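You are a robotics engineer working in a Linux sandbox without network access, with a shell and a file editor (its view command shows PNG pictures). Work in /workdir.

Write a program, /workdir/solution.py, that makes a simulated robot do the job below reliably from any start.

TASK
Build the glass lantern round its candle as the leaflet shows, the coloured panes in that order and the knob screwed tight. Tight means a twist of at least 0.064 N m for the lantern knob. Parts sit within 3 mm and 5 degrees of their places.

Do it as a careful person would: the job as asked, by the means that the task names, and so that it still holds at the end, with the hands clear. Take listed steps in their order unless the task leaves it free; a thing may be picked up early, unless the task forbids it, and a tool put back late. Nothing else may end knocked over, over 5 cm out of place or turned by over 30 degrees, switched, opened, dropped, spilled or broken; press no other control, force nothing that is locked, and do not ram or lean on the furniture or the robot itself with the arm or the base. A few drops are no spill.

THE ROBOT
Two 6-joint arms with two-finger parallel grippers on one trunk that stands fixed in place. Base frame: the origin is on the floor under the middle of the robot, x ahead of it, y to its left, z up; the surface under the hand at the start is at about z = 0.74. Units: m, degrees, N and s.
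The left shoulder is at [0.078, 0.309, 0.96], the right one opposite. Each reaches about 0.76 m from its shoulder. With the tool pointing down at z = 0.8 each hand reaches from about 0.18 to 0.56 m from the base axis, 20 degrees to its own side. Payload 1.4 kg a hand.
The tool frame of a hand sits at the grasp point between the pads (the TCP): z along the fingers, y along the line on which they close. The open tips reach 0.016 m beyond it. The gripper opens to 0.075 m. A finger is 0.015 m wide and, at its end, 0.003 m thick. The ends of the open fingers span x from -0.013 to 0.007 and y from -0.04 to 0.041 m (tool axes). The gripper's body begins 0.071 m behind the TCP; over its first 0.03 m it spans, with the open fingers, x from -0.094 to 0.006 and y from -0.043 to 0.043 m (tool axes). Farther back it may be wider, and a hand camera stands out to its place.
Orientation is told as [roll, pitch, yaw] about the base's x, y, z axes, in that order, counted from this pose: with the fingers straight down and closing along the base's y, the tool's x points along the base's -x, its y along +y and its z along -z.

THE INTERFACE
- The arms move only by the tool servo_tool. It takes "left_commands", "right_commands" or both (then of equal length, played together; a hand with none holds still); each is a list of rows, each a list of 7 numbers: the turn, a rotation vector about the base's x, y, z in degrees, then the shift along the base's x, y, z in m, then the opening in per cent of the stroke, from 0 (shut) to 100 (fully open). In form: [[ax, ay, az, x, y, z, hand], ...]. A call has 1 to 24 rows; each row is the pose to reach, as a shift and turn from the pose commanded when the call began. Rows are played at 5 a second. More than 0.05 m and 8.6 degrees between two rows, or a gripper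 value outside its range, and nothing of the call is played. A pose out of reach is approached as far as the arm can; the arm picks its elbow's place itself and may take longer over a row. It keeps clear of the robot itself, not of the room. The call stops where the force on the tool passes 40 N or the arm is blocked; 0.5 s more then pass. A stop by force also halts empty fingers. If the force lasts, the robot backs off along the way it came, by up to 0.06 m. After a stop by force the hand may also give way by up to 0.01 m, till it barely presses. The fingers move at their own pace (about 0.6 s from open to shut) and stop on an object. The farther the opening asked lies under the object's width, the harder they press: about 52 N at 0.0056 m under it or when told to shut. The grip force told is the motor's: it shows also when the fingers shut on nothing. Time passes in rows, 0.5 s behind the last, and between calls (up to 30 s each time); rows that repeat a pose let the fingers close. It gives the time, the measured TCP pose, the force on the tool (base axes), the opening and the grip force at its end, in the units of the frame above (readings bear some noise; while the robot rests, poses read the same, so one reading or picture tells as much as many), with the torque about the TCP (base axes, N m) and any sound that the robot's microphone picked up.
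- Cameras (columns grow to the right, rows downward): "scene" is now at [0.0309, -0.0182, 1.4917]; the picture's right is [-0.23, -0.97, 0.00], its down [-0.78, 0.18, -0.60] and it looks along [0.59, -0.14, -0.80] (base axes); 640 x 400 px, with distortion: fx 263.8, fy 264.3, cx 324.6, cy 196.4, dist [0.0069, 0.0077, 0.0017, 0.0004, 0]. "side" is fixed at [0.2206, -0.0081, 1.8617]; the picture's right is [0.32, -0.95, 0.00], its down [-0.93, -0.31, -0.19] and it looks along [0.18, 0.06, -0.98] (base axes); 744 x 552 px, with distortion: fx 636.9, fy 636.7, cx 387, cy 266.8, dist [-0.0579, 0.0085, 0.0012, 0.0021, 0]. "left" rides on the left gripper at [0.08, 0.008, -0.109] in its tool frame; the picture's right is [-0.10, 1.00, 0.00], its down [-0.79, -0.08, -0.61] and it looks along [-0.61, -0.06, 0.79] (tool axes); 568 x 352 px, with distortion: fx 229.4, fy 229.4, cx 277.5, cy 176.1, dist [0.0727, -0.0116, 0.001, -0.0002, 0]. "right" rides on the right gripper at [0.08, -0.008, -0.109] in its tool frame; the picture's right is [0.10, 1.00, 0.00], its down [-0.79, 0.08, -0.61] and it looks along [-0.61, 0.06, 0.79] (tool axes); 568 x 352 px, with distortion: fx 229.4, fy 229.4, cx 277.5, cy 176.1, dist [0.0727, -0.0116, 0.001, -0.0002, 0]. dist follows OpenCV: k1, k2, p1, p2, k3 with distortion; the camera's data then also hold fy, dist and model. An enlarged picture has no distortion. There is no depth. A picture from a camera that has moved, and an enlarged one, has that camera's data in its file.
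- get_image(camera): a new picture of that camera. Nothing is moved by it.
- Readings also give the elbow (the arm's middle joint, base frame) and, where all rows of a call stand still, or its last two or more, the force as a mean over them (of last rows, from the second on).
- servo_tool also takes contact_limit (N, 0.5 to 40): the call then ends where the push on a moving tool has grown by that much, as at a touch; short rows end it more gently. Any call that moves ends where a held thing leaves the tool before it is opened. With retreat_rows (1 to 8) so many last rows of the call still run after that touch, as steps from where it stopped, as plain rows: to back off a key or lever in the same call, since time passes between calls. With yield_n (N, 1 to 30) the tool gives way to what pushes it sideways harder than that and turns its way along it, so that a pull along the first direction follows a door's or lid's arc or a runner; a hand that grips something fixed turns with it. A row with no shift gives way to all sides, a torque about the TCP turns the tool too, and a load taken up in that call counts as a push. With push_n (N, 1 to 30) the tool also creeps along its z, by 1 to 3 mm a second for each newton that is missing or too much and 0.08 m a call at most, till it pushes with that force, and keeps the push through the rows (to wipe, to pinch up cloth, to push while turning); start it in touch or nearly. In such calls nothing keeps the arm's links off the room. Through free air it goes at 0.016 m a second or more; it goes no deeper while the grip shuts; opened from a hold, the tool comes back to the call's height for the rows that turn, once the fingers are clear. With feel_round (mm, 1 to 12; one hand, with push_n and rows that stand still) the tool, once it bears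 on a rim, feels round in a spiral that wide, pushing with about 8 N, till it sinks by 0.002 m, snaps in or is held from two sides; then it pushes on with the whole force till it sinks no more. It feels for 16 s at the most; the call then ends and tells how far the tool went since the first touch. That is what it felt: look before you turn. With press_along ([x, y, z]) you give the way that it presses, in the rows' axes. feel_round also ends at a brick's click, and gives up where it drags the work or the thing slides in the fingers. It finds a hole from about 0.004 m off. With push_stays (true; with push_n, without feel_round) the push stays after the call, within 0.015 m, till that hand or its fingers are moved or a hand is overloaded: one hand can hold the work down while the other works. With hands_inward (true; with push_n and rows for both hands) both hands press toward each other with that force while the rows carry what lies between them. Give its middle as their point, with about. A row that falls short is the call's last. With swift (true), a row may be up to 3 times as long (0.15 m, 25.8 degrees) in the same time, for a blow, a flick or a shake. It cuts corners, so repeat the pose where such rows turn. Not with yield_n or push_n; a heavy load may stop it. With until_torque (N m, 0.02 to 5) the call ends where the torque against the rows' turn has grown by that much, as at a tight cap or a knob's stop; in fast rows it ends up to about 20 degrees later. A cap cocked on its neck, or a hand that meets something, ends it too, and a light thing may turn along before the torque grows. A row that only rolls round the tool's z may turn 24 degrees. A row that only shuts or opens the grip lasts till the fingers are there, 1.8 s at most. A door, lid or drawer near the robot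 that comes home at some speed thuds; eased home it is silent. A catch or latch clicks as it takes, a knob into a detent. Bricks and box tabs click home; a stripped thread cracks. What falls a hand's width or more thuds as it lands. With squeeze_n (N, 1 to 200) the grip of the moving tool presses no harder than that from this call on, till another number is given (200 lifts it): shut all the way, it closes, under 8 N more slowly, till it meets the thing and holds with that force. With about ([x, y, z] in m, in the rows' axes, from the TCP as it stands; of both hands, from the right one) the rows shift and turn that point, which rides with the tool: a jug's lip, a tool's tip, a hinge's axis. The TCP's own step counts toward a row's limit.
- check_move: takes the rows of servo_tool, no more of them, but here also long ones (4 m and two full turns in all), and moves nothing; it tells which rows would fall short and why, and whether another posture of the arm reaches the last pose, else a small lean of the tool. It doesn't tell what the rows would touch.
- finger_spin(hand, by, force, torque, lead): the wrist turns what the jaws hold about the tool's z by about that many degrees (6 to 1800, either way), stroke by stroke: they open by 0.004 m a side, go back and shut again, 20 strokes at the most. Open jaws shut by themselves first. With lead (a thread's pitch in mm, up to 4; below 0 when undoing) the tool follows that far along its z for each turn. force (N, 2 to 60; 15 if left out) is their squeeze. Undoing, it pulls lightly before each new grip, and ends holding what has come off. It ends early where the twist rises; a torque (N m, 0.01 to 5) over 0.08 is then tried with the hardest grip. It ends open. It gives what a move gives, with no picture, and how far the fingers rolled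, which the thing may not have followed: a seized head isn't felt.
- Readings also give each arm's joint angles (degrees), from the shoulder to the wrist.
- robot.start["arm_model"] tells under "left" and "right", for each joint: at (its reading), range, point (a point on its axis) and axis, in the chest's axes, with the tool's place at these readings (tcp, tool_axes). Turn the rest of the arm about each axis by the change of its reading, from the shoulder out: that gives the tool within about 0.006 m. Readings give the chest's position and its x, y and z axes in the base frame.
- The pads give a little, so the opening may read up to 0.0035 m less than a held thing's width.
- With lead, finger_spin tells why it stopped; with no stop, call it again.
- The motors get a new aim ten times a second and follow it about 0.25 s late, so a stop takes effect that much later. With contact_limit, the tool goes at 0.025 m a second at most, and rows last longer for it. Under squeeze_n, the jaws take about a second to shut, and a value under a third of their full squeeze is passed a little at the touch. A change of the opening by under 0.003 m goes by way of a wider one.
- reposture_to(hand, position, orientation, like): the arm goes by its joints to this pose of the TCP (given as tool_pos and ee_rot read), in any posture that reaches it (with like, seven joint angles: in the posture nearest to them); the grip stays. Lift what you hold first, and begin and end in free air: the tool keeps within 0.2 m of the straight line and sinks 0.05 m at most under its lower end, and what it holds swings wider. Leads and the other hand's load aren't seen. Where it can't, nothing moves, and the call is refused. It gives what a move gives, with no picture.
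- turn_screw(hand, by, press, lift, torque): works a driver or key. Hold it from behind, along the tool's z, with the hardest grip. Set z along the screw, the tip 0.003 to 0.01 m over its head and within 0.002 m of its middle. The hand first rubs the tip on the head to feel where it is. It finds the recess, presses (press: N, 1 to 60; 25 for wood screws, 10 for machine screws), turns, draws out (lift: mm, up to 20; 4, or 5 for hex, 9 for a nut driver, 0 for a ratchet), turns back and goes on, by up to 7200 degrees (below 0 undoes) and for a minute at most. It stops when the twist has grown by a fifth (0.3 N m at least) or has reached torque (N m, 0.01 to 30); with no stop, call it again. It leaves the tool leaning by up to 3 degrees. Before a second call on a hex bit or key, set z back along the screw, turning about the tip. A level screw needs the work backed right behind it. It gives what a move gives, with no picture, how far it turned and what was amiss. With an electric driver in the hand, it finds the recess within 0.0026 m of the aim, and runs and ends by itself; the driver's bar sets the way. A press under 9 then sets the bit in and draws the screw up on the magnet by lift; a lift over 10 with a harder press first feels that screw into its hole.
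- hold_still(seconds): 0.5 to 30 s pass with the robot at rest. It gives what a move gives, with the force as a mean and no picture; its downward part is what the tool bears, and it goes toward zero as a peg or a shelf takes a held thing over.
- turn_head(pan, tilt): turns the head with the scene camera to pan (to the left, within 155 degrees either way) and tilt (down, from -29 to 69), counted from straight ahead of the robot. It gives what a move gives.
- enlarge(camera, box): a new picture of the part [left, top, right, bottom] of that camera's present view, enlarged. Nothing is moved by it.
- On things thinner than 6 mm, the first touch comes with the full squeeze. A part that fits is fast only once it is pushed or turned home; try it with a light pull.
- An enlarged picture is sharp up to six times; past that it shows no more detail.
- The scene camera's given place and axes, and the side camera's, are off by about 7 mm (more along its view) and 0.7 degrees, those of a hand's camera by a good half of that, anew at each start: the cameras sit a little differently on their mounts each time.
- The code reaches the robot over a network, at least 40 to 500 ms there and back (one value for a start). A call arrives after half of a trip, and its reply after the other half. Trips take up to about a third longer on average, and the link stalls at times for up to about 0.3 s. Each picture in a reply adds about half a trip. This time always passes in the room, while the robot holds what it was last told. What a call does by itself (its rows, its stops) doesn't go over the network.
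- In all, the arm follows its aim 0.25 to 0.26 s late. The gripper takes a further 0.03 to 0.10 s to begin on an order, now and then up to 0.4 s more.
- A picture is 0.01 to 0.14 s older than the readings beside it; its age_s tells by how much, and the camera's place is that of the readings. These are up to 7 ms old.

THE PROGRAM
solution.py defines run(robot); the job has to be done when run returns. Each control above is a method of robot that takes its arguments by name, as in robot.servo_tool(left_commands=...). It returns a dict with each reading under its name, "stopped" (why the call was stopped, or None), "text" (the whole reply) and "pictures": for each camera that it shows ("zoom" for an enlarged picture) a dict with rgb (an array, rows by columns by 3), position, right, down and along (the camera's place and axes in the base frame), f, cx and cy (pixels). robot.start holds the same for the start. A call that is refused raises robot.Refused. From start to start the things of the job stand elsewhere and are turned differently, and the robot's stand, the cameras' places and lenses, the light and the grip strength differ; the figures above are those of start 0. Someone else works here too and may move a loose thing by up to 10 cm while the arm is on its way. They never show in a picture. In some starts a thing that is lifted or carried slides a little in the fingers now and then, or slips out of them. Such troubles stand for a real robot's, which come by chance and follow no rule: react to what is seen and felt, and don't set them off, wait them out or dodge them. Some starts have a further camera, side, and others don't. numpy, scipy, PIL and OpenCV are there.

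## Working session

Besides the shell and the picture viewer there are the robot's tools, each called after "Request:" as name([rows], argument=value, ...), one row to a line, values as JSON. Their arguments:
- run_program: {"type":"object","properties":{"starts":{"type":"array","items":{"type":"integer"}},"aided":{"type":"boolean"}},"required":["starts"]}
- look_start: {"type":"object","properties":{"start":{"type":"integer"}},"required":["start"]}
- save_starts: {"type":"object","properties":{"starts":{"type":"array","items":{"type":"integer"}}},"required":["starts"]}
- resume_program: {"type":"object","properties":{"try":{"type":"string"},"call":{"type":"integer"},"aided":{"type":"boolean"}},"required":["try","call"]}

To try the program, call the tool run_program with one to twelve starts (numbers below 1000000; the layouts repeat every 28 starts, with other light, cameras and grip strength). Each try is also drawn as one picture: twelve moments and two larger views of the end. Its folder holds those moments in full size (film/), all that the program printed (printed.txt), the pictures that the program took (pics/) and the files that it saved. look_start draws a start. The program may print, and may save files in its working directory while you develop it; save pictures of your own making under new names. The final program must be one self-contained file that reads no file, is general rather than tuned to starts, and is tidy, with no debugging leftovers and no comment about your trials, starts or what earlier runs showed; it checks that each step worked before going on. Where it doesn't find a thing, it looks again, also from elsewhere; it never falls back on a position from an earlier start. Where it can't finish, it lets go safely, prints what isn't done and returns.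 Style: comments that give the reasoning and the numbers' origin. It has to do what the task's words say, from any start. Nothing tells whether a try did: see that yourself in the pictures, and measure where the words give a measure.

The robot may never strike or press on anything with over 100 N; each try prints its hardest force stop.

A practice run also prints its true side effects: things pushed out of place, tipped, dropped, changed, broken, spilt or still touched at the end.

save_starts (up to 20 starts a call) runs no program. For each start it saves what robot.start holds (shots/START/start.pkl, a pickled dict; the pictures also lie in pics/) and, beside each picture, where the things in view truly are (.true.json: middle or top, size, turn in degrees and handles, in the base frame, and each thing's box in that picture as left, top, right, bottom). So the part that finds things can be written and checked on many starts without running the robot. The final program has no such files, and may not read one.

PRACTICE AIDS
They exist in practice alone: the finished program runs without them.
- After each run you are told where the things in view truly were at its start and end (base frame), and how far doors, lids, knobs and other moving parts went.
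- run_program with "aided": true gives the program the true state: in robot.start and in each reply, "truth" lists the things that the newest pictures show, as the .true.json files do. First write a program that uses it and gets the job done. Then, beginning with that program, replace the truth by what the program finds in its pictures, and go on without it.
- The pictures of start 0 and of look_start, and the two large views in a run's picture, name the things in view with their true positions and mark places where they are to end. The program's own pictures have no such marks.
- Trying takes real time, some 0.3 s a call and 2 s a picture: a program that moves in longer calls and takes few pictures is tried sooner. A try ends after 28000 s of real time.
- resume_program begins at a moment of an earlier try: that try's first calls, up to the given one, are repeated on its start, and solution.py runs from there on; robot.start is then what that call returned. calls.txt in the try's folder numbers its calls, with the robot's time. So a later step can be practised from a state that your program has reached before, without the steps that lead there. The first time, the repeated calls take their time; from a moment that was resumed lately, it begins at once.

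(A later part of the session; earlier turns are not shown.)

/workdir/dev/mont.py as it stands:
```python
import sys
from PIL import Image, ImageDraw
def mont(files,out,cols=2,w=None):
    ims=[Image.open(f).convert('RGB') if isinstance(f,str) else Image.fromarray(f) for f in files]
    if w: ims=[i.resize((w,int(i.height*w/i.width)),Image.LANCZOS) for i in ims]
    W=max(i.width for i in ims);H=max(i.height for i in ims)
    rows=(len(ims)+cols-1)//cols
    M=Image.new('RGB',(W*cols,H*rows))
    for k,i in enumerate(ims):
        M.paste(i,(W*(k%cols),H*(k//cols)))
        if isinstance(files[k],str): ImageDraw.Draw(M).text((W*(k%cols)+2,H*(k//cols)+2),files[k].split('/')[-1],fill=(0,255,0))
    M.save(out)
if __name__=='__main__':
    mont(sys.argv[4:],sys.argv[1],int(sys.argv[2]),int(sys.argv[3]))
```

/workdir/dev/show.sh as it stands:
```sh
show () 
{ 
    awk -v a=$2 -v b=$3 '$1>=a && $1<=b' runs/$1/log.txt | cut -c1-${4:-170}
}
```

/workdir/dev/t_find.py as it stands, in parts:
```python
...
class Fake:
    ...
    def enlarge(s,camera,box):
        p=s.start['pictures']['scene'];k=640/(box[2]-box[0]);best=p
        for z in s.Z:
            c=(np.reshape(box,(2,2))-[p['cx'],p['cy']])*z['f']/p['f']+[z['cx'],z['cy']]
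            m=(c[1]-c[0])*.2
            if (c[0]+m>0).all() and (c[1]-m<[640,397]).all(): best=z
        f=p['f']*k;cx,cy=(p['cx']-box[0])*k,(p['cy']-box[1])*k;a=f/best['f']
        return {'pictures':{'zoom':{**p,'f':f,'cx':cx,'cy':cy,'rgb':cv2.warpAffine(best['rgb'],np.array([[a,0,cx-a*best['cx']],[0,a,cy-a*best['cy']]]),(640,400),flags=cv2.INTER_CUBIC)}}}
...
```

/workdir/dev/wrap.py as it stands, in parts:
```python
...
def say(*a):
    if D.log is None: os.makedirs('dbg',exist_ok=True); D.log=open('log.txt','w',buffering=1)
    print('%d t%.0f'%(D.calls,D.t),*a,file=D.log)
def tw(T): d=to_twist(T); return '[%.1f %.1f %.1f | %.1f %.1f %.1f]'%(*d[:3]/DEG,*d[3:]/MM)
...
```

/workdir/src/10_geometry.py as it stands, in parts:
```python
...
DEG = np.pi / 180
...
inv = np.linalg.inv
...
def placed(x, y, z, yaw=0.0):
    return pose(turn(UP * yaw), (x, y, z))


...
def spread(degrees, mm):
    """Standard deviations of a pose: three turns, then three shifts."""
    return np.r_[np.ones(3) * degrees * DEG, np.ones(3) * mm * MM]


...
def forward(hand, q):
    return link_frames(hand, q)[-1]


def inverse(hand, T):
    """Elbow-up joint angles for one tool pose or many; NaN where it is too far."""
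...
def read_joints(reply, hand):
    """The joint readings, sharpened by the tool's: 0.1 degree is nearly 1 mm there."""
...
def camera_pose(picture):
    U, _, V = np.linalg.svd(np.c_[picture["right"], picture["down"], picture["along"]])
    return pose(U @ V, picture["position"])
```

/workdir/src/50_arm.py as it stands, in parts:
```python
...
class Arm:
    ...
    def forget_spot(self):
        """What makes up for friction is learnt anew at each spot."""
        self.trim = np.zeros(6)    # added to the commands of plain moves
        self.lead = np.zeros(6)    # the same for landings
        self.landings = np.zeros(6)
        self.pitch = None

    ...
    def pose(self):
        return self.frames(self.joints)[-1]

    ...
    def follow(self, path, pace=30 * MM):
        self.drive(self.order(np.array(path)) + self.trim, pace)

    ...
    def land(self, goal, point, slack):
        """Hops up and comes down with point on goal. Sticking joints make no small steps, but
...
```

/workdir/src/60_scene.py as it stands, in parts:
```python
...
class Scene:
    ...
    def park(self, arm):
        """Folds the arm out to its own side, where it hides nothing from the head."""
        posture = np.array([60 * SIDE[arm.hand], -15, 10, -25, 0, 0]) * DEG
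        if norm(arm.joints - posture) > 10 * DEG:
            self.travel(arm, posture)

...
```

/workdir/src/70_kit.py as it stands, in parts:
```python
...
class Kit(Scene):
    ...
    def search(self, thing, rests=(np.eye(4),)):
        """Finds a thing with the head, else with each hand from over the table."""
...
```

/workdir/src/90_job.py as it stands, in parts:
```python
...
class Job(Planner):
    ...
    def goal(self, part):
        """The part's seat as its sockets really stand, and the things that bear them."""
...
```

View /tmp/m.jpg

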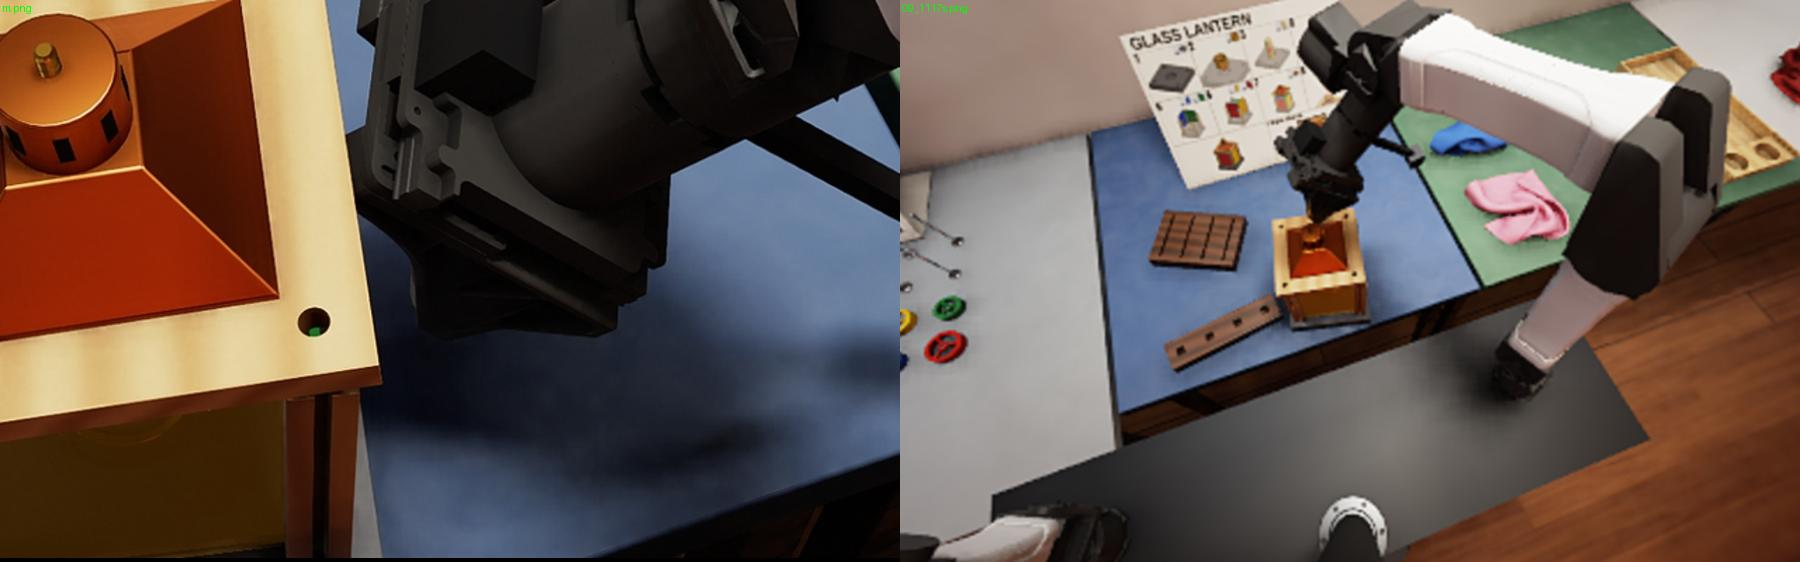

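```bash
cd /workdir; . dev/show.sh; show 024_start39 480 505 330 | grep -v "look right"; grep -nE "CHECKPOINT|TROUBLE|ROBOT|> take|> shift|> set_aside" runs/024_start23/log.txt | cut -d: -f2- | cut -c1-130
```

```text
480 t867   land .2345. [0.0 0.2 -0.0 | -0.1 -0.5 1.1] trim [-0.4  0.3  0.2  0.1 -0.2 -0.1]
480 t867   at [0.0 0.2 -0.0 | -0.1 -0.5 130.1] F[0.3, -1.7, -0.6]
481 t867   look left base:None post_2:0.81/130[-0.0 -0.0 -0.0 | 0.4 -0.0 -0.2] post_1:None yellow_pane:0.95/81[0.0 0.0 0.0 | -0.0 0.0 -0.0]
482 t867   look scene base:0.91/148[0.0 -0.0 -0.0 | -0.0 0.0 -0.0] post_2:0.95/160[0.0 -0.0 -0.0 | 0.0 0.0 -0.0] post_1:0.99/157[-0.0 0.0 0.0 | -0.0 -0.0 -0.0] yellow_pane:0.98/91[-0.0 0.0 -0.0 | -0.0 -0.0 0.0]
482 t867   off [-0.0 0.3 0.1 | 0.5 0.3 130.6] mis 43.49 sd [0.05 0.06 0.1  0.1  0.1  0.16]
482 t867   peck
483 t870   at [-0.5 0.5 -0.0 | 0.9 0.1 116.4] F[0.6, -0.2, -1.0]
484 t870   look left base:1.00/23[-0.0 -0.1 -0.0 | 0.5 -0.3 0.3] post_2:0.79/108[-0.0 0.0 -0.0 | 0.1 0.0 -0.1] post_1:None yellow_pane:0.96/79[0.0 0.1 0.0 | -0.1 0.0 -0.2]
485 t870   look scene base:0.91/150[0.0 -0.0 -0.0 | -0.0 0.0 -0.0] post_2:0.92/171[-0.0 0.0 -0.0 | 0.0 -0.0 -0.0] JUMP-post_2:0.98/167[-0.2 -0.5 -0.3 | -0.5 -0.0 -4.5] post_1:0.83/168[-0.0 -0.0 -0.0 | -0.0 -0.0 0.0] JUMP-post_1:0.99/167[-0.2 -0.3 -0.4 | -0.3 1.0 -3.4] yellow_pane:0.98/85[-0.1 -0.1 -0.0 | 0.2 -0.1 -0.1]
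485 t870   off [-0.5 0.5 -0.2 | 1.4 2.5 120.2] mis 38.73 sd [0.64 0.16 0.31 0.22 0.91 1.92]
485 t870 > lower left yellow pane
486 t874   pursue l [296 -62 968] err [1.7 1.  8. ] [-0.8 -0.7 -0.2] F [-1.5, -0.1, -1.5] [0.03, 0.05, 0.02]
487 t877   pursue l [296 -62 944] err [1.7 0.3 1.2] [-0.3 -0.2  0.2] F [0.9, 0.1, -0.6] [0.03, 0.05, -0.01]
488 t879   pursue l [295 -62 920] err [1.2 0.3 0.4] [-0.2 -0.1  0.2] F [-0.3, -0.1, -0.9] [0.0, 0.01, -0.04]
489 t882   pursue l [294 -63 895] err [ 0.2 -0.6  0.4] [ 0.3 -0.2  0.2] F [0.3, -0.4, -1.0] [0.01, 0.02, -0.01]
490 t885   pursue l [294 -63 869] err [ 0.2 -0.2 -1.1] [ 0.1 -0.4  0.2] F [0.2, -0.6, -1.0] [0.05, 0.02, -0.01]
490 t885 > let_go left yellow pane base
491 t886   move l [294 -63 869] err [ 0.1 -0.1  0.1] dq [-0.   -0.   -0.02 -0.    0.   -0.  ] w2.5 F [0.5, -0.2, -0.5] Tz 0.0
492 t887   at [-0.4 -0.1 0.2 | -0.6 0.9 4.3]
493 t890   move l [294 -51 917] err [-2.6  0.7 -8.7] dq [-0.4   0.66  0.79 -0.61  0.53  0.29] w21.4 F [1.0, 0.6, -1.0] Tz 0.01
494 t890   look left base:0.78/37[-0.0 -0.0 0.1 | 0.2 -0.2 0.3] post_2:0.87/85[0.1 0.6 0.1 | 0.3 0.2 4.4] post_1:0.98/107[0.3 0.1 -0.4 | 0.4 -0.8 4.2] yellow_pane:1.00/17[-0.4 0.0 -0.1 | -0.0 0.2 0.2]
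495 t890   look scene base:1.00/135[0.0 -0.0 -0.1 | -0.4 0.4 -0.0] post_2:0.98/171[0.0 -0.1 -0.2 | -0.0 -0.1 0.0] post_1:0.87/136[-0.1 -0.0 -0.0 | 0.2 -0.3 -0.0] JUMP-post_1:0.96/129[-0.5 0.1 0.1 | -0.4 1.6 0.4] yellow_pane:1.00/21[-0.1 0.1 0.0 | 0.0 0.1 -3.4]
495 t890   off [-0.8 -0.1 1.8 | -0.3 0.6 -5.6] mis 1.74 sd [0.5  0.78 0.36 1.16 1.07 0.45]
495 t890 TROUBLE in fit_part yellow pane : the yellow pane does not sit right
495 t890 CHECKPOINT recover
496 t893   move l [294 -50 916] err [ 0.6 -0.4 -0.6] dq [ 0.    0.29 -0.31  0.18  0.02 -0.15] w21.4 F [0.6, -0.2, -0.3] Tz 0.02
498 t896   move l [295 -39 964] err [-1.4  0.1 -8.5] dq [-0.31  0.58  0.9  -0.74  0.49  0.36] w21.4 F [0.0, -0.4, -1.4] Tz -0.01
499 t896   look scene base:0.97/73[0.0 -0.0 0.0 | -0.0 0.0 -0.0] pane_holder:0.88/16[-0.0 -0.0 0.1 | -0.2 0.0 0.0] post_holder:1.00/87[0.0 0.0 -0.0 | -0.0 0.0 0.0] roof:0.97/291[-0.0 -0.0 0.0 | -0.0 0.0 0.0] knob:0.61/138[0.0 0.0 0.0 | 0.0 0.0 0.0]
501 t904   move l [ 188  541 1069] err [ 2.4  0.6 -0.6] dq [-0.24  0.29 -0.04 -0.27 -0.3  -0.24] w21.4 F [0.3, 0.1, 0.8] Tz -0.03
502 t904   look scene base:0.99/89[0.0 0.0 0.0 | -0.0 0.0 -0.0] pane_holder:0.68/84[-0.0 -0.0 0.1 | -0.1 0.2 -0.0] JUMP-pane_holder:0.99/84[-0.0 -0.0 0.5 | -0.3 1.6 0.0] post_holder:1.00/87[0.0 0.0 -0.0 | -0.0 -0.0 0.0] roof:0.97/291[-0.0 -0.0 0.0 | -0.0 0.0 0.0] knob:0.62/138[0.0 0.0 0.0 | 0.0 -0.0 0.0]
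502 t904 > locate yellow pane
503 t904   look scene yellow_pane:1.00/40[0.0 0.1 0.1 | -0.0 -0.0 0.0]
504 t904   look scene yellow_pane:0.06/82[-0.4 -0.3 -0.7 | 0.0 0.2 -0.0]
505 t904   look scene yellow_pane:1.00/40[-1.0 0.1 0.2 | -0.0 1.1 -0.5]
505 t904   at [-1.0 0.1 1.8 | -0.6 2.4 -0.9]
505 t904 CHECKPOINT persist red pane
505 t904 > fit_part red pane
37 t78 CHECKPOINT persist cup
38 t78 CHECKPOINT make_room
38 t78 > set_aside knob
38 t78 > take left knob ease 0.77 tilt 25 pad [ 0.  0. 16.] q [-50.  48.  -0. -73.  -2.  -5.]
56 t130 > shift_base
56 t130 > take right base ease 0.47 tilt 20 pad [-50.   0.  24.] q [ 40.  68. -43. -40.  14.  41.]
131 t273 > take right cup ease 0.68 tilt 25 pad [-0.  0. 24.] q [ 20.  66. -36. -54.   1.   1.]
138 t292 CHECKPOINT enter right cup
175 t365 CHECKPOINT persist candle
176 t365 > take right candle ease 1.00 tilt 15 pad [ 0. -0. 48.] q [ 15.  23.  32. -70.   1.   3.]
182 t382 CHECKPOINT enter right candle
204 t418 CHECKPOINT persist post 4
206 t418 > take right post 4 ease 0.99 tilt 20 pad [  0.   0. 112.] q [ 48.  43. -19. -39. -13. -42.]
214 t442 CHECKPOINT enter right post 4
243 t496 CHECKPOINT persist post 3
245 t496 > take left post 3 ease 1.00 tilt 15 pad [  0.   0. 112.] q [-30.  26.   9. -47.   8.  34.]
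257 t535 CHECKPOINT enter left post 3
301 t624 CHECKPOINT persist post 2
305 t624 > take left post 2 ease 1.00 tilt 15 pad [  0.   0. 112.] q [-23.  21.  17. -50.   7.  27.]
316 t659 CHECKPOINT enter left post 2
340 t701 CHECKPOINT persist post 1
342 t701 > take left post 1 ease 1.00 tilt 15 pad [  0.   0. 112.] q [-14.  16.  23. -52.   5.  19.]
348 t719 CHECKPOINT enter left post 1
390 t807 CHECKPOINT persist blue pane
393 t807 > take left blue pane ease 0.83 tilt 40 pad [ 0.  0. 95.] q [ -7.  29.  18. -85.  10.   9.]
400 t828 CHECKPOINT enter left blue pane
451 t943 CHECKPOINT persist green pane
453 t943 > take left green pane ease 0.69 tilt 50 pad [ 30.   0. 108.] q [-15.  33.  14. -95.  15.  16.]
465 t982 CHECKPOINT enter left green pane
521 t1112 CHECKPOINT persist yellow pane
523 t1112 > take left yellow pane ease 0.97 tilt 25 pad [ 0.  0. 95.] q [ -0.  36.  -0. -59.   4.   4.]
535 t1150 CHECKPOINT enter left yellow pane
688 t1545 TROUBLE in fit_part yellow pane : the yellow pane does not sit right
688 t1545 CHECKPOINT recover
705 t1572 CHECKPOINT persist red pane
707 t1572 > take left red pane ease 0.97 tilt 25 pad [ 0.  0. 95.] q [ -8.  38.  -4. -58.   4.  14.]
716 t1602 CHECKPOINT enter left red pane
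767 t1698 CHECKPOINT persist roof
769 t1698 > take right roof ease 1.00 tilt 15 pad [ 0.  0. 55.] q [  5.  48. -13. -47.   9.  35.]
780 t1732 CHECKPOINT enter right roof
815 t1791 CHECKPOINT persist knob
816 t1791 > take right knob ease 0.77 tilt 25 pad [ 0.  0. 16.] q [ 14.  11.  63. -94.  15.  33.]
823 t1815 CHECKPOINT enter right knob
840 t1850 CHECKPOINT screw right knob
```

```bash
cd /workdir; . dev/show.sh; show 024_start23 535 688 400 | grep -E "peck|off|  at|JUMP|move|pursue" | sed -E 's/look (left|right|scene).* (JUMP-[^]]*\]).*/\1 \2/' | cut -c1-120 | awk '{$2="";print}'
```

```text
535  pursue l [523 321 897] err [-1.2 0.3 0.6] [0.1 0.4 0.1] F [0.7, -0.7, -1.0] [0.01, 0.0, -0.01]
536  scene JUMP-yellow_pane:0.99/83[-0.0 -3.6 -0.0 | 6.9 -1.0 -17.6]
539  move l [ 280 -35 1043] err [ 2.6 2. -0.1] dq [ 0.43 -0.38 0.63 -0.46 0.09 0.09] w2.2 F [-0.5, 1.2, -1.
541  off [0.2 0.1 1.5 | -4.5 2.3 160.4] mis 52.84 sd [0.16 0.15 0.32 0.38 0.93 2.1 ]
542  at [0.4 0.3 -0.1 | -1.4 -1.4 137.1] F[0.2, -1.5, 0.2]
544  off [0.3 0.2 0.4 | -1.8 -1.7 137.6] mis 44.86 sd [0.14 0.12 0.25 0.2 0.74 1.72]
545  at [0.4 0.1 0.3 | -0.1 -0.3 137.8] F[0.3, -1.0, 0.4]
547  off [0.3 0.3 0.4 | -1.0 -0.8 138.1] mis 44.81 sd [0.14 0.1 0.21 0.17 0.65 1.51]
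549  off [0.3 0.3 0.7 | -1.0 -1.0 138.7] mis 44.86 sd [0.13 0.09 0.19 0.15 0.59 1.35]
551  move r [ 174 -104 1033] err [-1. 0.2 1.4] dq [ 0.07 -0.18 -0.31 0.17 0.27 -0.11] w38.1 F [-1.0, 0.5, 0.
554  right JUMP-post_1:0.96/142[-0.1 -0.5 -0.7 | 3.7 -2.9 4.5]
554  off [0.3 0.2 -0.9 | -0.4 0.9 137.1] mis 44.98 sd [0.21 0.58 0.41 0.98 0.56 1.37]
555  move r [ 136 -103 1030] err [-1.9 -2. -2.6] dq [ 0.15 0.1 0.31 0.41 0.49 -0.08] w38.1 F [-0.5, -0.1, -
558  off [0.3 0.2 -1.7 | -2.1 1.6 134.9] mis 45.05 sd [0.08 0.09 0.26 0.11 0.25 0.18]
559  at [-0.0 -0.1 -0.2 | -0.7 0.3 128.9] F[0.7, -1.2, 0.2]
562  off [-0.1 0.1 -0.2 | -2.1 0.8 128.4] mis 42.88 sd [0.08 0.08 0.21 0.1 0.21 0.16]
563  at [-0.2 -0.0 -0.1 | 0.9 0.4 129.3] F[1.0, -1.2, -0.3]
564  at [-0.1 -0.1 -0.1 | 0.2 0.1 129.4] F[0.4, -0.4, -0.3]
567  off [-0.2 0.1 -0.1 | -1.4 1.0 128.8] mis 43.01 sd [0.08 0.07 0.19 0.1 0.19 0.15]
568  at [-0.1 -0.0 -0.0 | -0.3 0.6 129.3] F[0.7, -1.4, -0.7]
571  off [-0.1 0.1 -0.0 | -2.1 1.8 128.5] mis 42.93 sd [0.07 0.06 0.17 0.09 0.17 0.14]
572  at [-0.1 -0.2 0.2 | -0.3 0.2 128.8] F[-0.1, -1.4, -0.1]
575  off [-0.2 -0.1 0.2 | -1.8 0.9 128.4] mis 42.89 sd [0.07 0.06 0.15 0.09 0.15 0.13]
576  at [-0.3 -0.0 0.2 | 0.0 -0.3 128.6] F[1.7, -0.2, -0.3]
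579  off [-0.4 0.1 0.2 | -1.5 0.4 127.8] mis 42.71 sd [0.07 0.05 0.14 0.09 0.14 0.13]
580  at [-0.4 0.1 0.1 | -0.1 -0.3 128.5] F[1.2, -1.2, 0.0]
583  off [-0.5 0.2 0.1 | -1.5 0.6 127.8] mis 42.70 sd [0.07 0.05 0.14 0.08 0.14 0.12]
584  at [-0.3 -0.2 0.3 | 0.5 -0.7 128.6] F[0.8, -0.4, -0.2]
587  off [-0.3 -0.1 0.4 | -1.6 0.8 127.8] mis 42.72 sd [0.06 0.05 0.13 0.08 0.13 0.12]
587  peck
588  at [0.6 -1.1 0.6 | 0.3 2.2 125.3] F[0.8, -0.7, 1.3]
590  scene JUMP-post_1:0.96/164[0.1 -1.1 0.3 | -0.3 0.0 -4.9]
591  off [0.5 -1.1 0.8 | -0.4 1.6 125.0] mis 41.75 sd [0.14 0.15 0.34 0.17 0.34 0.24]
594  scene JUMP-post_1:0.96/158[0.1 -0.3 0.2 | -0.6 -0.1 -4.4]
595  off [0.5 -1.1 0.4 | -2.1 1.2 145.6] mis 48.64 sd [0.18 0.13 0.34 0.17 0.35 0.24]
596  at [-0.3 -0.2 0.3 | -1.0 -0.6 130.0] F[-0.3, -0.3, 0.3]
597  at [-0.3 0.0 0.1 | 0.5 0.4 129.2] F[0.9, -1.2, 0.0]
600  off [-0.4 0.1 0.2 | -0.9 1.2 128.3] mis 42.89 sd [0.13 0.1 0.25 0.13 0.25 0.18]
601  at [-0.2 -0.0 0.1 | -0.0 -0.1 128.7] F[0.1, -0.2, 0.2]
604  off [-0.3 0.1 0.1 | -1.5 0.4 128.4] mis 42.90 sd [0.1 0.08 0.21 0.11 0.21 0.15]
605  at [-0.2 -0.0 0.2 | -0.3 0.2 129.1] F[0.3, -1.2, 0.0]
608  off [-0.3 0.1 0.2 | -2.1 1.2 128.8] mis 43.05 sd [0.07 0.07 0.18 0.1 0.18 0.14]
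609  at [-0.3 -0.0 0.1 | 0.1 -0.4 128.8] F[0.7, -1.2, -0.4]
612  off [-0.4 0.1 0.1 | -1.4 0.1 128.6] mis 42.96 sd [0.07 0.06 0.16 0.09 0.16 0.13]
613  at [0.1 -0.6 0.3 | 0.6 0.3 132.8] F[0.0, -0.1, -1.1]
614  at [0.0 -0.3 -0.1 | -0.2 0.3 132.5] F[0.2, -1.4, 1.0]
615  left JUMP-yellow_pane:1.00/73[-0.1 -0.3 0.1 | 0.0 -0.1 -5.7]
617  off [-0.0 0.2 -0.1 | -2.8 1.1 125.5] mis 41.95 sd [0.08 0.12 0.17 0.16 0.17 0.19]
618  at [0.1 -0.0 0.1 | 1.3 2.5 126.7] F[-0.1, -1.2, 1.5]
618  peck
619  at [1.3 -1.4 0.2 | 3.1 4.5 126.8] F[0.3, -0.7, 4.0]
621  scene JUMP-post_1:0.96/174[-0.8 -2.1 -0.1 | 0.7 0.2 -3.0]
622  off [1.3 -1.3 1.9 | 0.4 4.4 126.7] mis 42.37 sd [0.15 0.13 0.33 0.17 0.33 0.24]
625  scene JUMP-post_1:0.94/161[1.0 0.5 0.7 | -0.1 -0.0 -3.9]
626  off [0.7 -0.6 0.3 | -2.1 2.7 142.2] mis 47.49 sd [0.18 0.13 0.34 0.17 0.35 0.23]
627  at [-0.2 0.2 0.0 | -0.2 -1.1 127.0] F[0.7, -2.0, -0.4]
628  at [-0.2 0.1 0.2 | -0.2 -1.1 128.4] F[0.6, -0.8, 0.3]
629  at [-0.1 0.2 0.2 | -0.2 -0.3 127.5] F[1.3, -1.7, -0.5]
632  right JUMP-yellow_pane:0.99/69[0.5 -0.0 0.2 | -0.3 1.4 -1.3]
632  off [0.3 0.4 0.3 | -2.0 1.7 125.3] mis 41.88 sd [0.29 0.27 0.41 0.42 0.5 0.26]
633  at [-0.3 -0.1 0.4 | 0.1 -1.6 129.4] F[1.2, -0.4, 0.1]
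634  at [-0.2 0.0 -0.0 | 0.4 -0.4 128.6] F[1.0, -2.0, 0.4]
637  off [-0.7 0.0 -0.4 | 0.1 -1.9 128.4] mis 42.88 sd [0.12 0.12 0.22 0.15 0.23 0.16]
638  at [-0.5 0.1 -0.1 | 0.5 -0.3 129.1] F[0.8, -1.2, -0.7]
641  off [-0.6 0.3 -0.1 | -1.2 0.5 128.4] mis 42.88 sd [0.1 0.1 0.19 0.12 0.19 0.15]
642  at [-0.4 -0.1 0.0 | -0.2 0.7 128.4] F[0.2, -0.3, 1.1]
643  at [-0.3 -0.2 0.1 | 0.0 0.6 128.8] F[0.9, -1.3, -0.5]
646  off [-0.3 -0.0 0.1 | -1.8 1.5 128.2] mis 42.82 sd [0.09 0.08 0.17 0.11 0.17 0.14]
646  peck
647  at [0.8 -1.4 0.3 | 2.1 4.6 126.1] F[1.3, -1.3, 4.2]
649  scene JUMP-post_1:0.96/169[-0.8 -1.7 -0.1 | 0.3 0.1 -3.7]
650  off [0.7 -1.1 1.2 | 0.0 3.3 126.1] mis 42.15 sd [0.13 0.13 0.32 0.17 0.32 0.24]
654  right JUMP-yellow_pane:1.00/63[0.5 0.0 0.3 | -0.6 1.5 -1.6]
654  off [0.9 -0.6 0.5 | -2.8 2.9 143.5] mis 47.91 sd [0.3 0.29 0.43 0.37 0.51 0.26]
655  move r [ 153 -125 984] err [1.1 0.2 1.6] dq [-0.29 0.26 -0.45 0.21 -0.26 -0.64] w38.1 F [-0.7, 0.0, 0.2]
658  off [0.5 -0.9 0.1 | -1.4 2.2 144.9] mis 48.40 sd [0.08 0.12 0.2 0.15 0.21 0.14]
659  at [-0.5 0.1 0.0 | -0.5 -1.6 128.6] F[1.1, -1.2, -0.3]
660  at [-0.2 -0.0 -0.1 | 0.1 1.5 129.0] F[1.1, -0.4, -0.2]
661  at [-0.1 -0.2 0.3 | -0.8 0.7 129.5] F[1.1, -1.0, -1.4]
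664  off [-0.2 0.1 0.1 | -2.5 1.2 128.9] mis 43.08 sd [0.06 0.09 0.17 0.12 0.16 0.13]
665  at [-0.2 0.0 0.1 | -1.0 -0.2 128.5] F[0.4, -1.1, -0.2]
666  at [-0.1 0.0 0.1 | -0.7 0.2 128.5] F[0.2, -0.9, -0.5]
669  off [-0.2 0.1 0.1 | -2.4 1.3 127.9] mis 42.74 sd [0.05 0.07 0.15 0.11 0.14 0.12]
670  at [-0.0 -0.2 -0.0 | 0.3 -0.0 128.8] F[0.9, -1.1, -1.1]
673  off [-0.1 0.0 -0.1 | -1.1 0.4 128.1] mis 42.80 sd [0.05 0.06 0.13 0.1 0.13 0.11]
673  peck
674  at [-0.0 -0.2 0.1 | -0.3 1.0 115.5] F[1.4, -1.3, 1.3]
676  scene JUMP-post_1:0.93/163[0.4 -0.7 0.1 | -0.3 0.1 -4.2]
677  off [-0.1 0.1 -0.0 | -1.5 0.7 114.9] mis 38.41 sd [0.09 0.13 0.29 0.17 0.28 0.17]
678  pursue l [278 -36 984] err [1.7 1.4 3.2] [-0.2 0. 0.2] F [0.0, -0.4, -0.8] [0.03, 0.0, -0.01]
679  pursue l [278 -38 959] err [ 0.9 -0.5 -0.2] [-0.3 0.1 0.3] F [0.4, -0.9, -0.5] [0.01, 0.03, -0.01]
680  pursue l [276 -38 934] err [-0.9 -0.3 0.2] [-0.2 -0.1 0.2] F [0.4, -0.2, -0.6] [0.02, 0.03, 0.01]
681  pursue l [276 -38 917] err [-0.4 -0.7 8. ] [-0.6 -0.4 0.2] F [-0.2, -0.3, -0.6] [0.02, 0.03, 0.01]
682  pursue l [277 -38 892] err [ 0.5 -0.4 -0.5] [ 0.1 -0.2 -0.2] F [-0.4, 0.6, 1.8] [-0.03, 0.06, -0.01]
683  move l [277 -38 892] err [ 0. -0.1 0.5] dq [ 0. -0.06 -0.01 0.01 -0.01 -0.02] w2.5 F [-0.2, 0.2, -1.4]
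684  at [0.2 0.1 -0.1 | 0.2 0.7 1.1]
685  move l [277 -32 942] err [-1.4 -1.1 -8.8] dq [-0.3 0.9 0.63 -0.76 0.12 0.17] w21.5 F [0.4, -0.6, -1.2]
688  off [-1.2 -0.1 -0.2 | 0.1 0.4 -5.5] mis 1.84 sd [0.15 0.56 0.28 1.15 0.33 0.32]
```

```bash
cd /workdir; d=runs/024_start23/dbg; python3 dev/mont.py /tmp/m.jpg 3 620 $d/0552.jpg $d/0553.jpg $d/0554.jpg $d/0569.jpg $d/0570.jpg $d/0571.jpg; . dev/show.sh; show 024_start23 552 554 400;  show 024_start23 568 575 400 
```

```text
552 t1219   look left base:0.96/45[0.0 0.0 -0.0 | -0.2 0.1 -0.1] post_1:None post_3:0.92/134[-0.0 0.0 -0.0 | 0.1 0.0 -0.0] yellow_pane:0.97/73[-0.0 0.0 0.0 | 0.0 -0.0 0.0]
553 t1219   look scene base:0.88/92[0.0 -0.0 0.0 | -0.0 0.0 -0.0] post_1:0.95/133[-0.0 -0.0 -0.0 | -0.3 -0.0 -0.7] post_3:None yellow_pane:0.98/83[0.0 -0.0 -0.0 | -0.0 0.0 0.1]
554 t1219   look right base:0.95/120[0.0 -0.0 -0.0 | 0.9 0.3 0.2] post_1:0.42/132[-0.0 -0.2 -0.0 | -0.2 -0.0 -1.9] JUMP-post_1:0.96/142[-0.1 -0.5 -0.7 | 3.7 -2.9 4.5] post_3:0.99/123[-0.1 -0.1 0.0 | -0.2 -0.1 -0.2] yellow_pane:0.98/113[0.0 0.0 -0.1 | 0.0 0.2 -0.4]
554 t1219   off [0.3 0.2 -0.9 | -0.4 0.9 137.1] mis 44.98 sd [0.21 0.58 0.41 0.98 0.56 1.37]
568 t1257   land 1234.6 [-0.1 -0.0 -0.0 | -0.3 0.6 0.3] trim [-0.3  0.3 -0.4  0.3 -0.1 -0.1]
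568 t1257   at [-0.1 -0.0 -0.0 | -0.3 0.6 129.3] F[0.7, -1.4, -0.7]
569 t1257   look left base:0.96/47[0.0 0.0 0.0 | 0.0 0.0 -0.0] post_1:None post_3:0.91/142[-0.0 0.0 -0.0 | 0.1 0.1 -0.0] yellow_pane:0.99/74[-0.0 -0.0 0.0 | 0.0 -0.0 0.0]
570 t1257   look scene base:0.91/136[0.0 0.0 -0.0 | -0.0 -0.0 -0.0] post_1:0.92/167[-0.0 0.0 -0.0 | -0.0 0.0 -0.0] post_3:0.74/90[0.0 -0.0 0.0 | -0.0 0.0 -0.0] yellow_pane:0.99/93[0.0 0.0 -0.0 | 0.1 -0.0 -0.1]
571 t1257   look right base:0.96/77[-0.0 0.0 -0.0 | -0.0 -0.1 -0.1] post_1:0.98/149[0.0 0.0 -0.0 | -0.0 0.0 -0.0] post_3:0.98/169[-0.0 0.0 0.0 | -0.0 -0.0 -0.0] yellow_pane:0.92/65[-0.0 0.0 -0.0 | 0.1 -0.0 -0.1]
571 t1257   off [-0.1 0.1 -0.0 | -2.1 1.8 128.5] mis 42.93 sd [0.07 0.06 0.17 0.09 0.17 0.14]
572 t1265   land 1234.6 [-0.1 -0.2 0.2 | -0.3 0.2 -0.2] trim [-0.3  0.3 -0.4  0.3 -0.1 -0.1]
572 t1265   at [-0.1 -0.2 0.2 | -0.3 0.2 128.8] F[-0.1, -1.4, -0.1]
573 t1265   look left base:0.96/47[0.0 0.0 0.0 | 0.1 0.2 -0.1] post_1:None post_3:0.90/127[-0.0 0.0 -0.0 | 0.1 0.0 -0.0] yellow_pane:0.99/74[-0.0 -0.0 0.0 | 0.0 -0.0 0.0]
574 t1265   look scene base:0.91/135[0.0 0.0 -0.0 | -0.0 -0.0 -0.0] post_1:0.90/167[-0.0 0.0 -0.0 | -0.0 0.0 -0.0] post_3:0.74/90[0.0 -0.0 0.0 | -0.0 0.0 -0.0] yellow_pane:0.98/93[-0.0 -0.0 0.0 | -0.1 0.0 0.1]
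575 t1265   look right base:0.97/78[-0.0 0.0 0.0 | -0.1 0.0 -0.1] post_1:0.98/149[-0.0 0.0 0.0 | 0.0 -0.0 0.0] post_3:0.98/169[-0.0 0.0 0.0 | -0.0 -0.1 -0.0] yellow_pane:0.94/66[-0.0 0.0 -0.0 | 0.0 -0.0 -0.0]
575 t1265   off [-0.2 -0.1 0.2 | -1.8 0.9 128.4] mis 42.89 sd [0.07 0.06 0.15 0.09 0.15 0.13]
```

View /tmp/m.jpg

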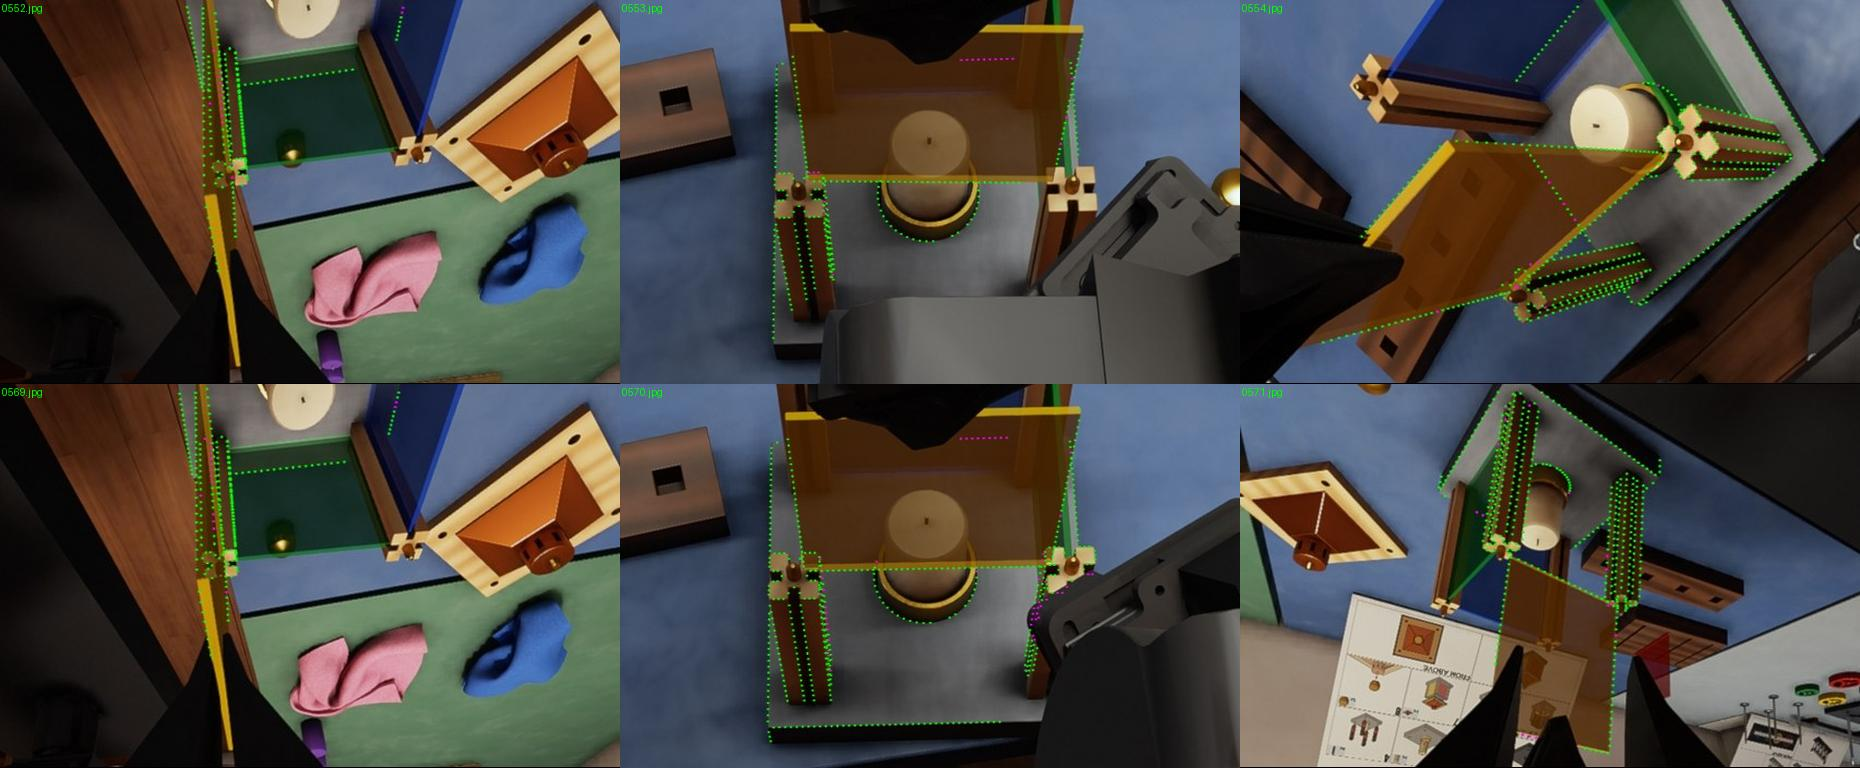

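```bash
cd /workdir; cat > dev/creep.py <<'E'
import re,sys,glob,numpy as np
np.set_printoptions(precision=1,suppress=True,linewidth=200)
num=lambda s:np.array([float(x) for x in re.search(r'\[(.*?)\]',s).group(1).replace('|','').split()])
for f in sorted(glob.glob(f'runs/{sys.argv[1]}*/log.txt')):
    L=open(f).read().split('\n'); part=None; out={}; last=None; T={}; P={}; N={}
    for i,l in enumerate(L):
        if 'CHECKPOINT persist' in l: part=l.split('persist ')[1]
        if '  land' in l and '  at' in L[i+1]: last=num(L[i+1]); N[part]=N.get(part,0)+1
        if 'peck' in l: P[part]=P.get(part,0)+1
        if 'peck' in l or 'JUMP' in l or 'move' in l: last=None
        if '  off' in l and last is not None: out.setdefault(part,[]).append((num(l)-last)[3:]); last=None
    print(f.split('/')[1],' '.join('%s:%d/%d%s'%(p[:3]+p[-1],P.get(p,0),N[p],np.median(v,0)[:2]) for p,v in out.items()))
E
python3 dev/creep.py 024; sed -n '568,575p' runs/024_start23/calls.txt
```

```text
024_start0 cupp:1/7[-0.3  0.2] cane:1/3[ 0. -0.] pos1:1/3[-0.2  0.2] pos2:1/2[0.1 0.3] pos3:1/6[ 0.2 -0.2] pos4:1/4[-0.1  1.2] blue:2/13[-0.5 -0.3] gree:1/5[-0.   0.7] yele:1/8[-0.9 -0.1] rede:1/6[ 0.1 -0.3] roof:1/4[-0.2  0.1] knob:1/3[0.  0.2]
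024_start12 cupp:1/4[-0.3 -0.4] pos1:1/3[0.5 0.5] pos3:1/4[0.4 0.2] pos2:1/4[0.  0.7] pos4:2/5[0.2 0.2] blue:2/19[0.5 1.2] gree:1/3[0.1 0.6] yele:1/9[0.2 1. ] rede:1/2[-0.5  0.3] roof:1/3[-0.3  0.2] knob:1/5[0.4 0.6]
024_start14 cupp:1/3[-0.4  0.5] pos4:3/7[ 0.  -0.2] pos3:1/5[-0.6 -1.2] pos2:1/4[0.  0.1] pos1:1/3[-0.2  0.2] blue:1/7[-0.4  0.7] gree:1/6[ 0.2 -0.3] yele:1/9[-1.   0.8] rede:1/4[-0.3 -0.4] roof:1/7[-0.2  0.4] knob:1/3[-0.5  0. ]
024_start23 cane:1/2[-0.2 -0.5] pos4:1/5[ 0.2 -0.2] pos3:1/9[-0.7 -1.5] pos2:1/3[-0.8  0.1] pos1:1/9[-0.5 -1.6] blue:1/10[-0.5  0.4] gree:2/12[1.  0.4] yele:4/32[-1.5  0.7] rede:2/6[0.  0.1] roof:1/2[-0.2  0.1] knob:1/3[-0.1  0.4]
024_start26 cupp:1/3[ 0.  -0.3] cane:1/3[ 0.2 -0.2] pos1:1/3[-0.3  0. ] pos2:1/2[-0.2  0.2] pos3:3/14[-1.   0.9] pos4:1/2[-0.3  0.5] blue:2/16[-0.3 -1.2] gree:1/2[0.1 0.4] yele:3/25[-0.7 -1.2] rede:1/3[ 0.  -0.3] roof:1/3[-0.2  0.5] knob:1/2[-0.2  0.1]
024_start33 cupp:1/2[-0.5 -0.1] cane:1/2[-0.7  0.1] pos1:1/4[0.1 0.1] pos2:1/3[ 0.4 -0.3] pos4:1/2[ 0.6 -0.3] pos3:1/5[ 0. -1.] blue:3/17[-0.8 -0.6] gree:2/6[ 0.1 -0.2] yele:1/2[-0.4 -0.3] rede:3/16[-0.2  0.5] roof:1/3[ 0.  -0.1] knob:1/4[0.3 1.1]
024_start36 cupp:1/2[0.1 0.4] cane:1/3[0.  0.8] pos4:1/3[-0.6 -0.1] pos3:1/3[-0.8 -0.5] pos2:1/7[ 0.2 -1.1] pos1:1/8[ 0.1 -1. ] blue:2/13[-1.  -0.5] gree:1/2[0.1 0.1] yele:1/3[-0.5 -0.4] rede:1/5[ 0.7 -0.2] roof:1/4[0.4 0.2] knob:1/5[ 0.5 -0.8]
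024_start38 cupp:1/3[0.2 0.2] pos1:1/3[ 0.5 -0.2] pos2:1/8[-0.8 -0.2] pos3:1/2[0.5 0.3] pos4:2/6[-0.2 -0.2] blue:1/3[ 0.1 -0.4] gree:2/14[-0.4  0.9] yele:1/5[-0.2 -0.5] rede:1/8[-0.4  0.8] roof:1/5[-0.5  0.6] knob:1/6[-0.3 -0.9]
024_start39 cupp:1/2[0.2 0.1] cane:1/2[0.3 0.4] pos3:1/2[ 0.  -0.4] pos4:1/2[0.1 0.4] pos2:1/7[ 0.9 -0.4] pos1:1/2[-0.2 -0.5] blue:1/8[0.5 1. ] gree:1/9[0.1 0. ] yele:1/7[0.4 0.9] rede:1/2[0.2 0.1] roof:1/6[ 0.8 -0.2] knob:1/3[1.1 0.1]
024_start58 cupp:1/3[ 0.2 -0.1] cane:1/2[-0.2  0.3] pos4:5/14[ 0.3 -0.5] pos1:1/6[ 0.3 -1.5] pos2:1/2[-0.2 -0.2] pos3:2/12[ 0.4 -1.3] blue:1/5[-0.2 -0.4] gree:1/6[-1.  -0.5] yele:1/6[0.1 0.1]
568 1256.8 s servo_tool
569 1257.2 s enlarge
570 1258.1 s enlarge
571 1259.2 s enlarge
572 1265.2 s servo_tool
573 1265.6 s enlarge
574 1266.5 s enlarge
575 1267.5 s enlarge
```

```bash
cd /workdir; cat dev/build.sh; cat > exp/creep.py <<'E'
def main(robot):
    J=Job(robot); a=J.arms['left']; J.park(J.arms['right'])
    for q in ([-50,25,-15,-35,5,30],[-40,10,10,-40,-5,-20]):
        q=np.array(q)*DEG; a.forget_spot(); a.follow([q]); point=pose(p=(0,0,0.09)); goal=a.pose@point
        for k in range(5):
            a.land(goal@placed(.001*(k%2),0,0),point,spread(1,.7)); m=a.motors; t=a.reply['time']
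            def rep(w,n,tt): say('     ',w,'%.1f'%(tt-t),(n-m)/DEG,tw(inv(forward('left',m)@point)@forward('left',n)@point))
            if k%2:
                r=robot.hold_still(seconds=.5); rep('hold',read_joints(r,'left'),r['time'])
            r=robot.enlarge(camera='left',box=[0,0,200,120]); rep('pic ',inverse('left',camera_pose(r['pictures']['zoom'])@inv(a.mount)),r.get('time',t))
            r=robot.hold_still(seconds=.5); rep('hold',read_joints(r,'left'),r['time'])
E
dev/build.sh exp/creep.py
```

```text
#!/bin/bash
# build.sh [final] | [extra files...]
cd /workdir
if [ "$1" = final ]; then cat src/*.py > solution.py; else cat src/*.py dev/wrap.py "$@" > solution.py; fi
python3 -c "import ast;ast.parse(open('solution.py').read())" && wc -l solution.py
2145 solution.py
```

Request:
run_program(starts=[23], aided=true)

```text
start 23: the program ran to its end; ended at 97 s after 38 calls; force stops 0; side effects: none; picture: runs/025_start23/film.png
truly, at the start (base frame, m): lantern base middle [0.528, 0.055, 0.753], turned -7.0 degrees; grooved post middle [0.387, 0.212, 0.824], turned -85.0 degrees; grooved post middle [0.392, 0.159, 0.824], turned -85.0 degrees; grooved post middle [0.397, 0.105, 0.824], turned -85.0 degrees; grooved post middle [0.402, 0.051, 0.824], turned -85.0 degrees; red glass pane middle [0.541, 0.226, 0.809], turned 6.0 degrees; yellow glass pane middle [0.532, 0.305, 0.809], turned 6.0 degrees; green glass pane middle [0.545, 0.184, 0.809], turned 6.0 degrees; blue glass pane middle [0.537, 0.264, 0.809], turned 6.0 degrees; brass candle cup middle [0.605, -0.102, 0.756], turned 124.0 degrees; cream pillar candle middle [0.395, -0.212, 0.778], turned -125.0 degrees; lantern roof middle [0.541, -0.257, 0.776],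 turned 41.0 degrees; lantern knob middle [0.371, -0.084, 0.754], turned 49.0 degrees; post holder middle [0.395, 0.132, 0.752], turned -85.0 degrees; red centring cap middle [0.474, 0.65, 0.747], turned -90.0 degrees; blue centring cap middle [0.474, 0.735, 0.747], turned -90.0 degrees
truly, at the end (base frame, m): lantern base middle [0.528, 0.055, 0.753], turned -7.0 degrees; grooved post middle [0.387, 0.212, 0.824], turned -85.0 degrees; grooved post middle [0.392, 0.159, 0.824], turned -85.0 degrees; grooved post middle [0.397, 0.105, 0.824], turned -85.0 degrees; grooved post middle [0.402, 0.051, 0.824], turned -85.0 degrees; red glass pane middle [0.541, 0.226, 0.809], turned 6.0 degrees; yellow glass pane middle [0.532, 0.305, 0.809], turned 6.0 degrees; green glass pane middle [0.545, 0.184, 0.809], turned 6.0 degrees; blue glass pane middle [0.537, 0.264, 0.809], turned 6.0 degrees; brass candle cup middle [0.605, -0.102, 0.756], turned 124.0 degrees; cream pillar candle middle [0.395, -0.212, 0.778], turned -125.0 degrees; lantern roof middle [0.541, -0.257, 0.776], turned 41.0 degrees; lantern knob middle [0.371, -0.084, 0.754], turned 49.0 degrees; post holder middle [0.395, 0.132, 0.752], turned -85.0 degrees; pane holder middle [0.539, 0.245, 0.754], turned -84.0 degrees; purple votive candle middle [0.324, -0.64, 0.774], turned -90.0 degrees
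```

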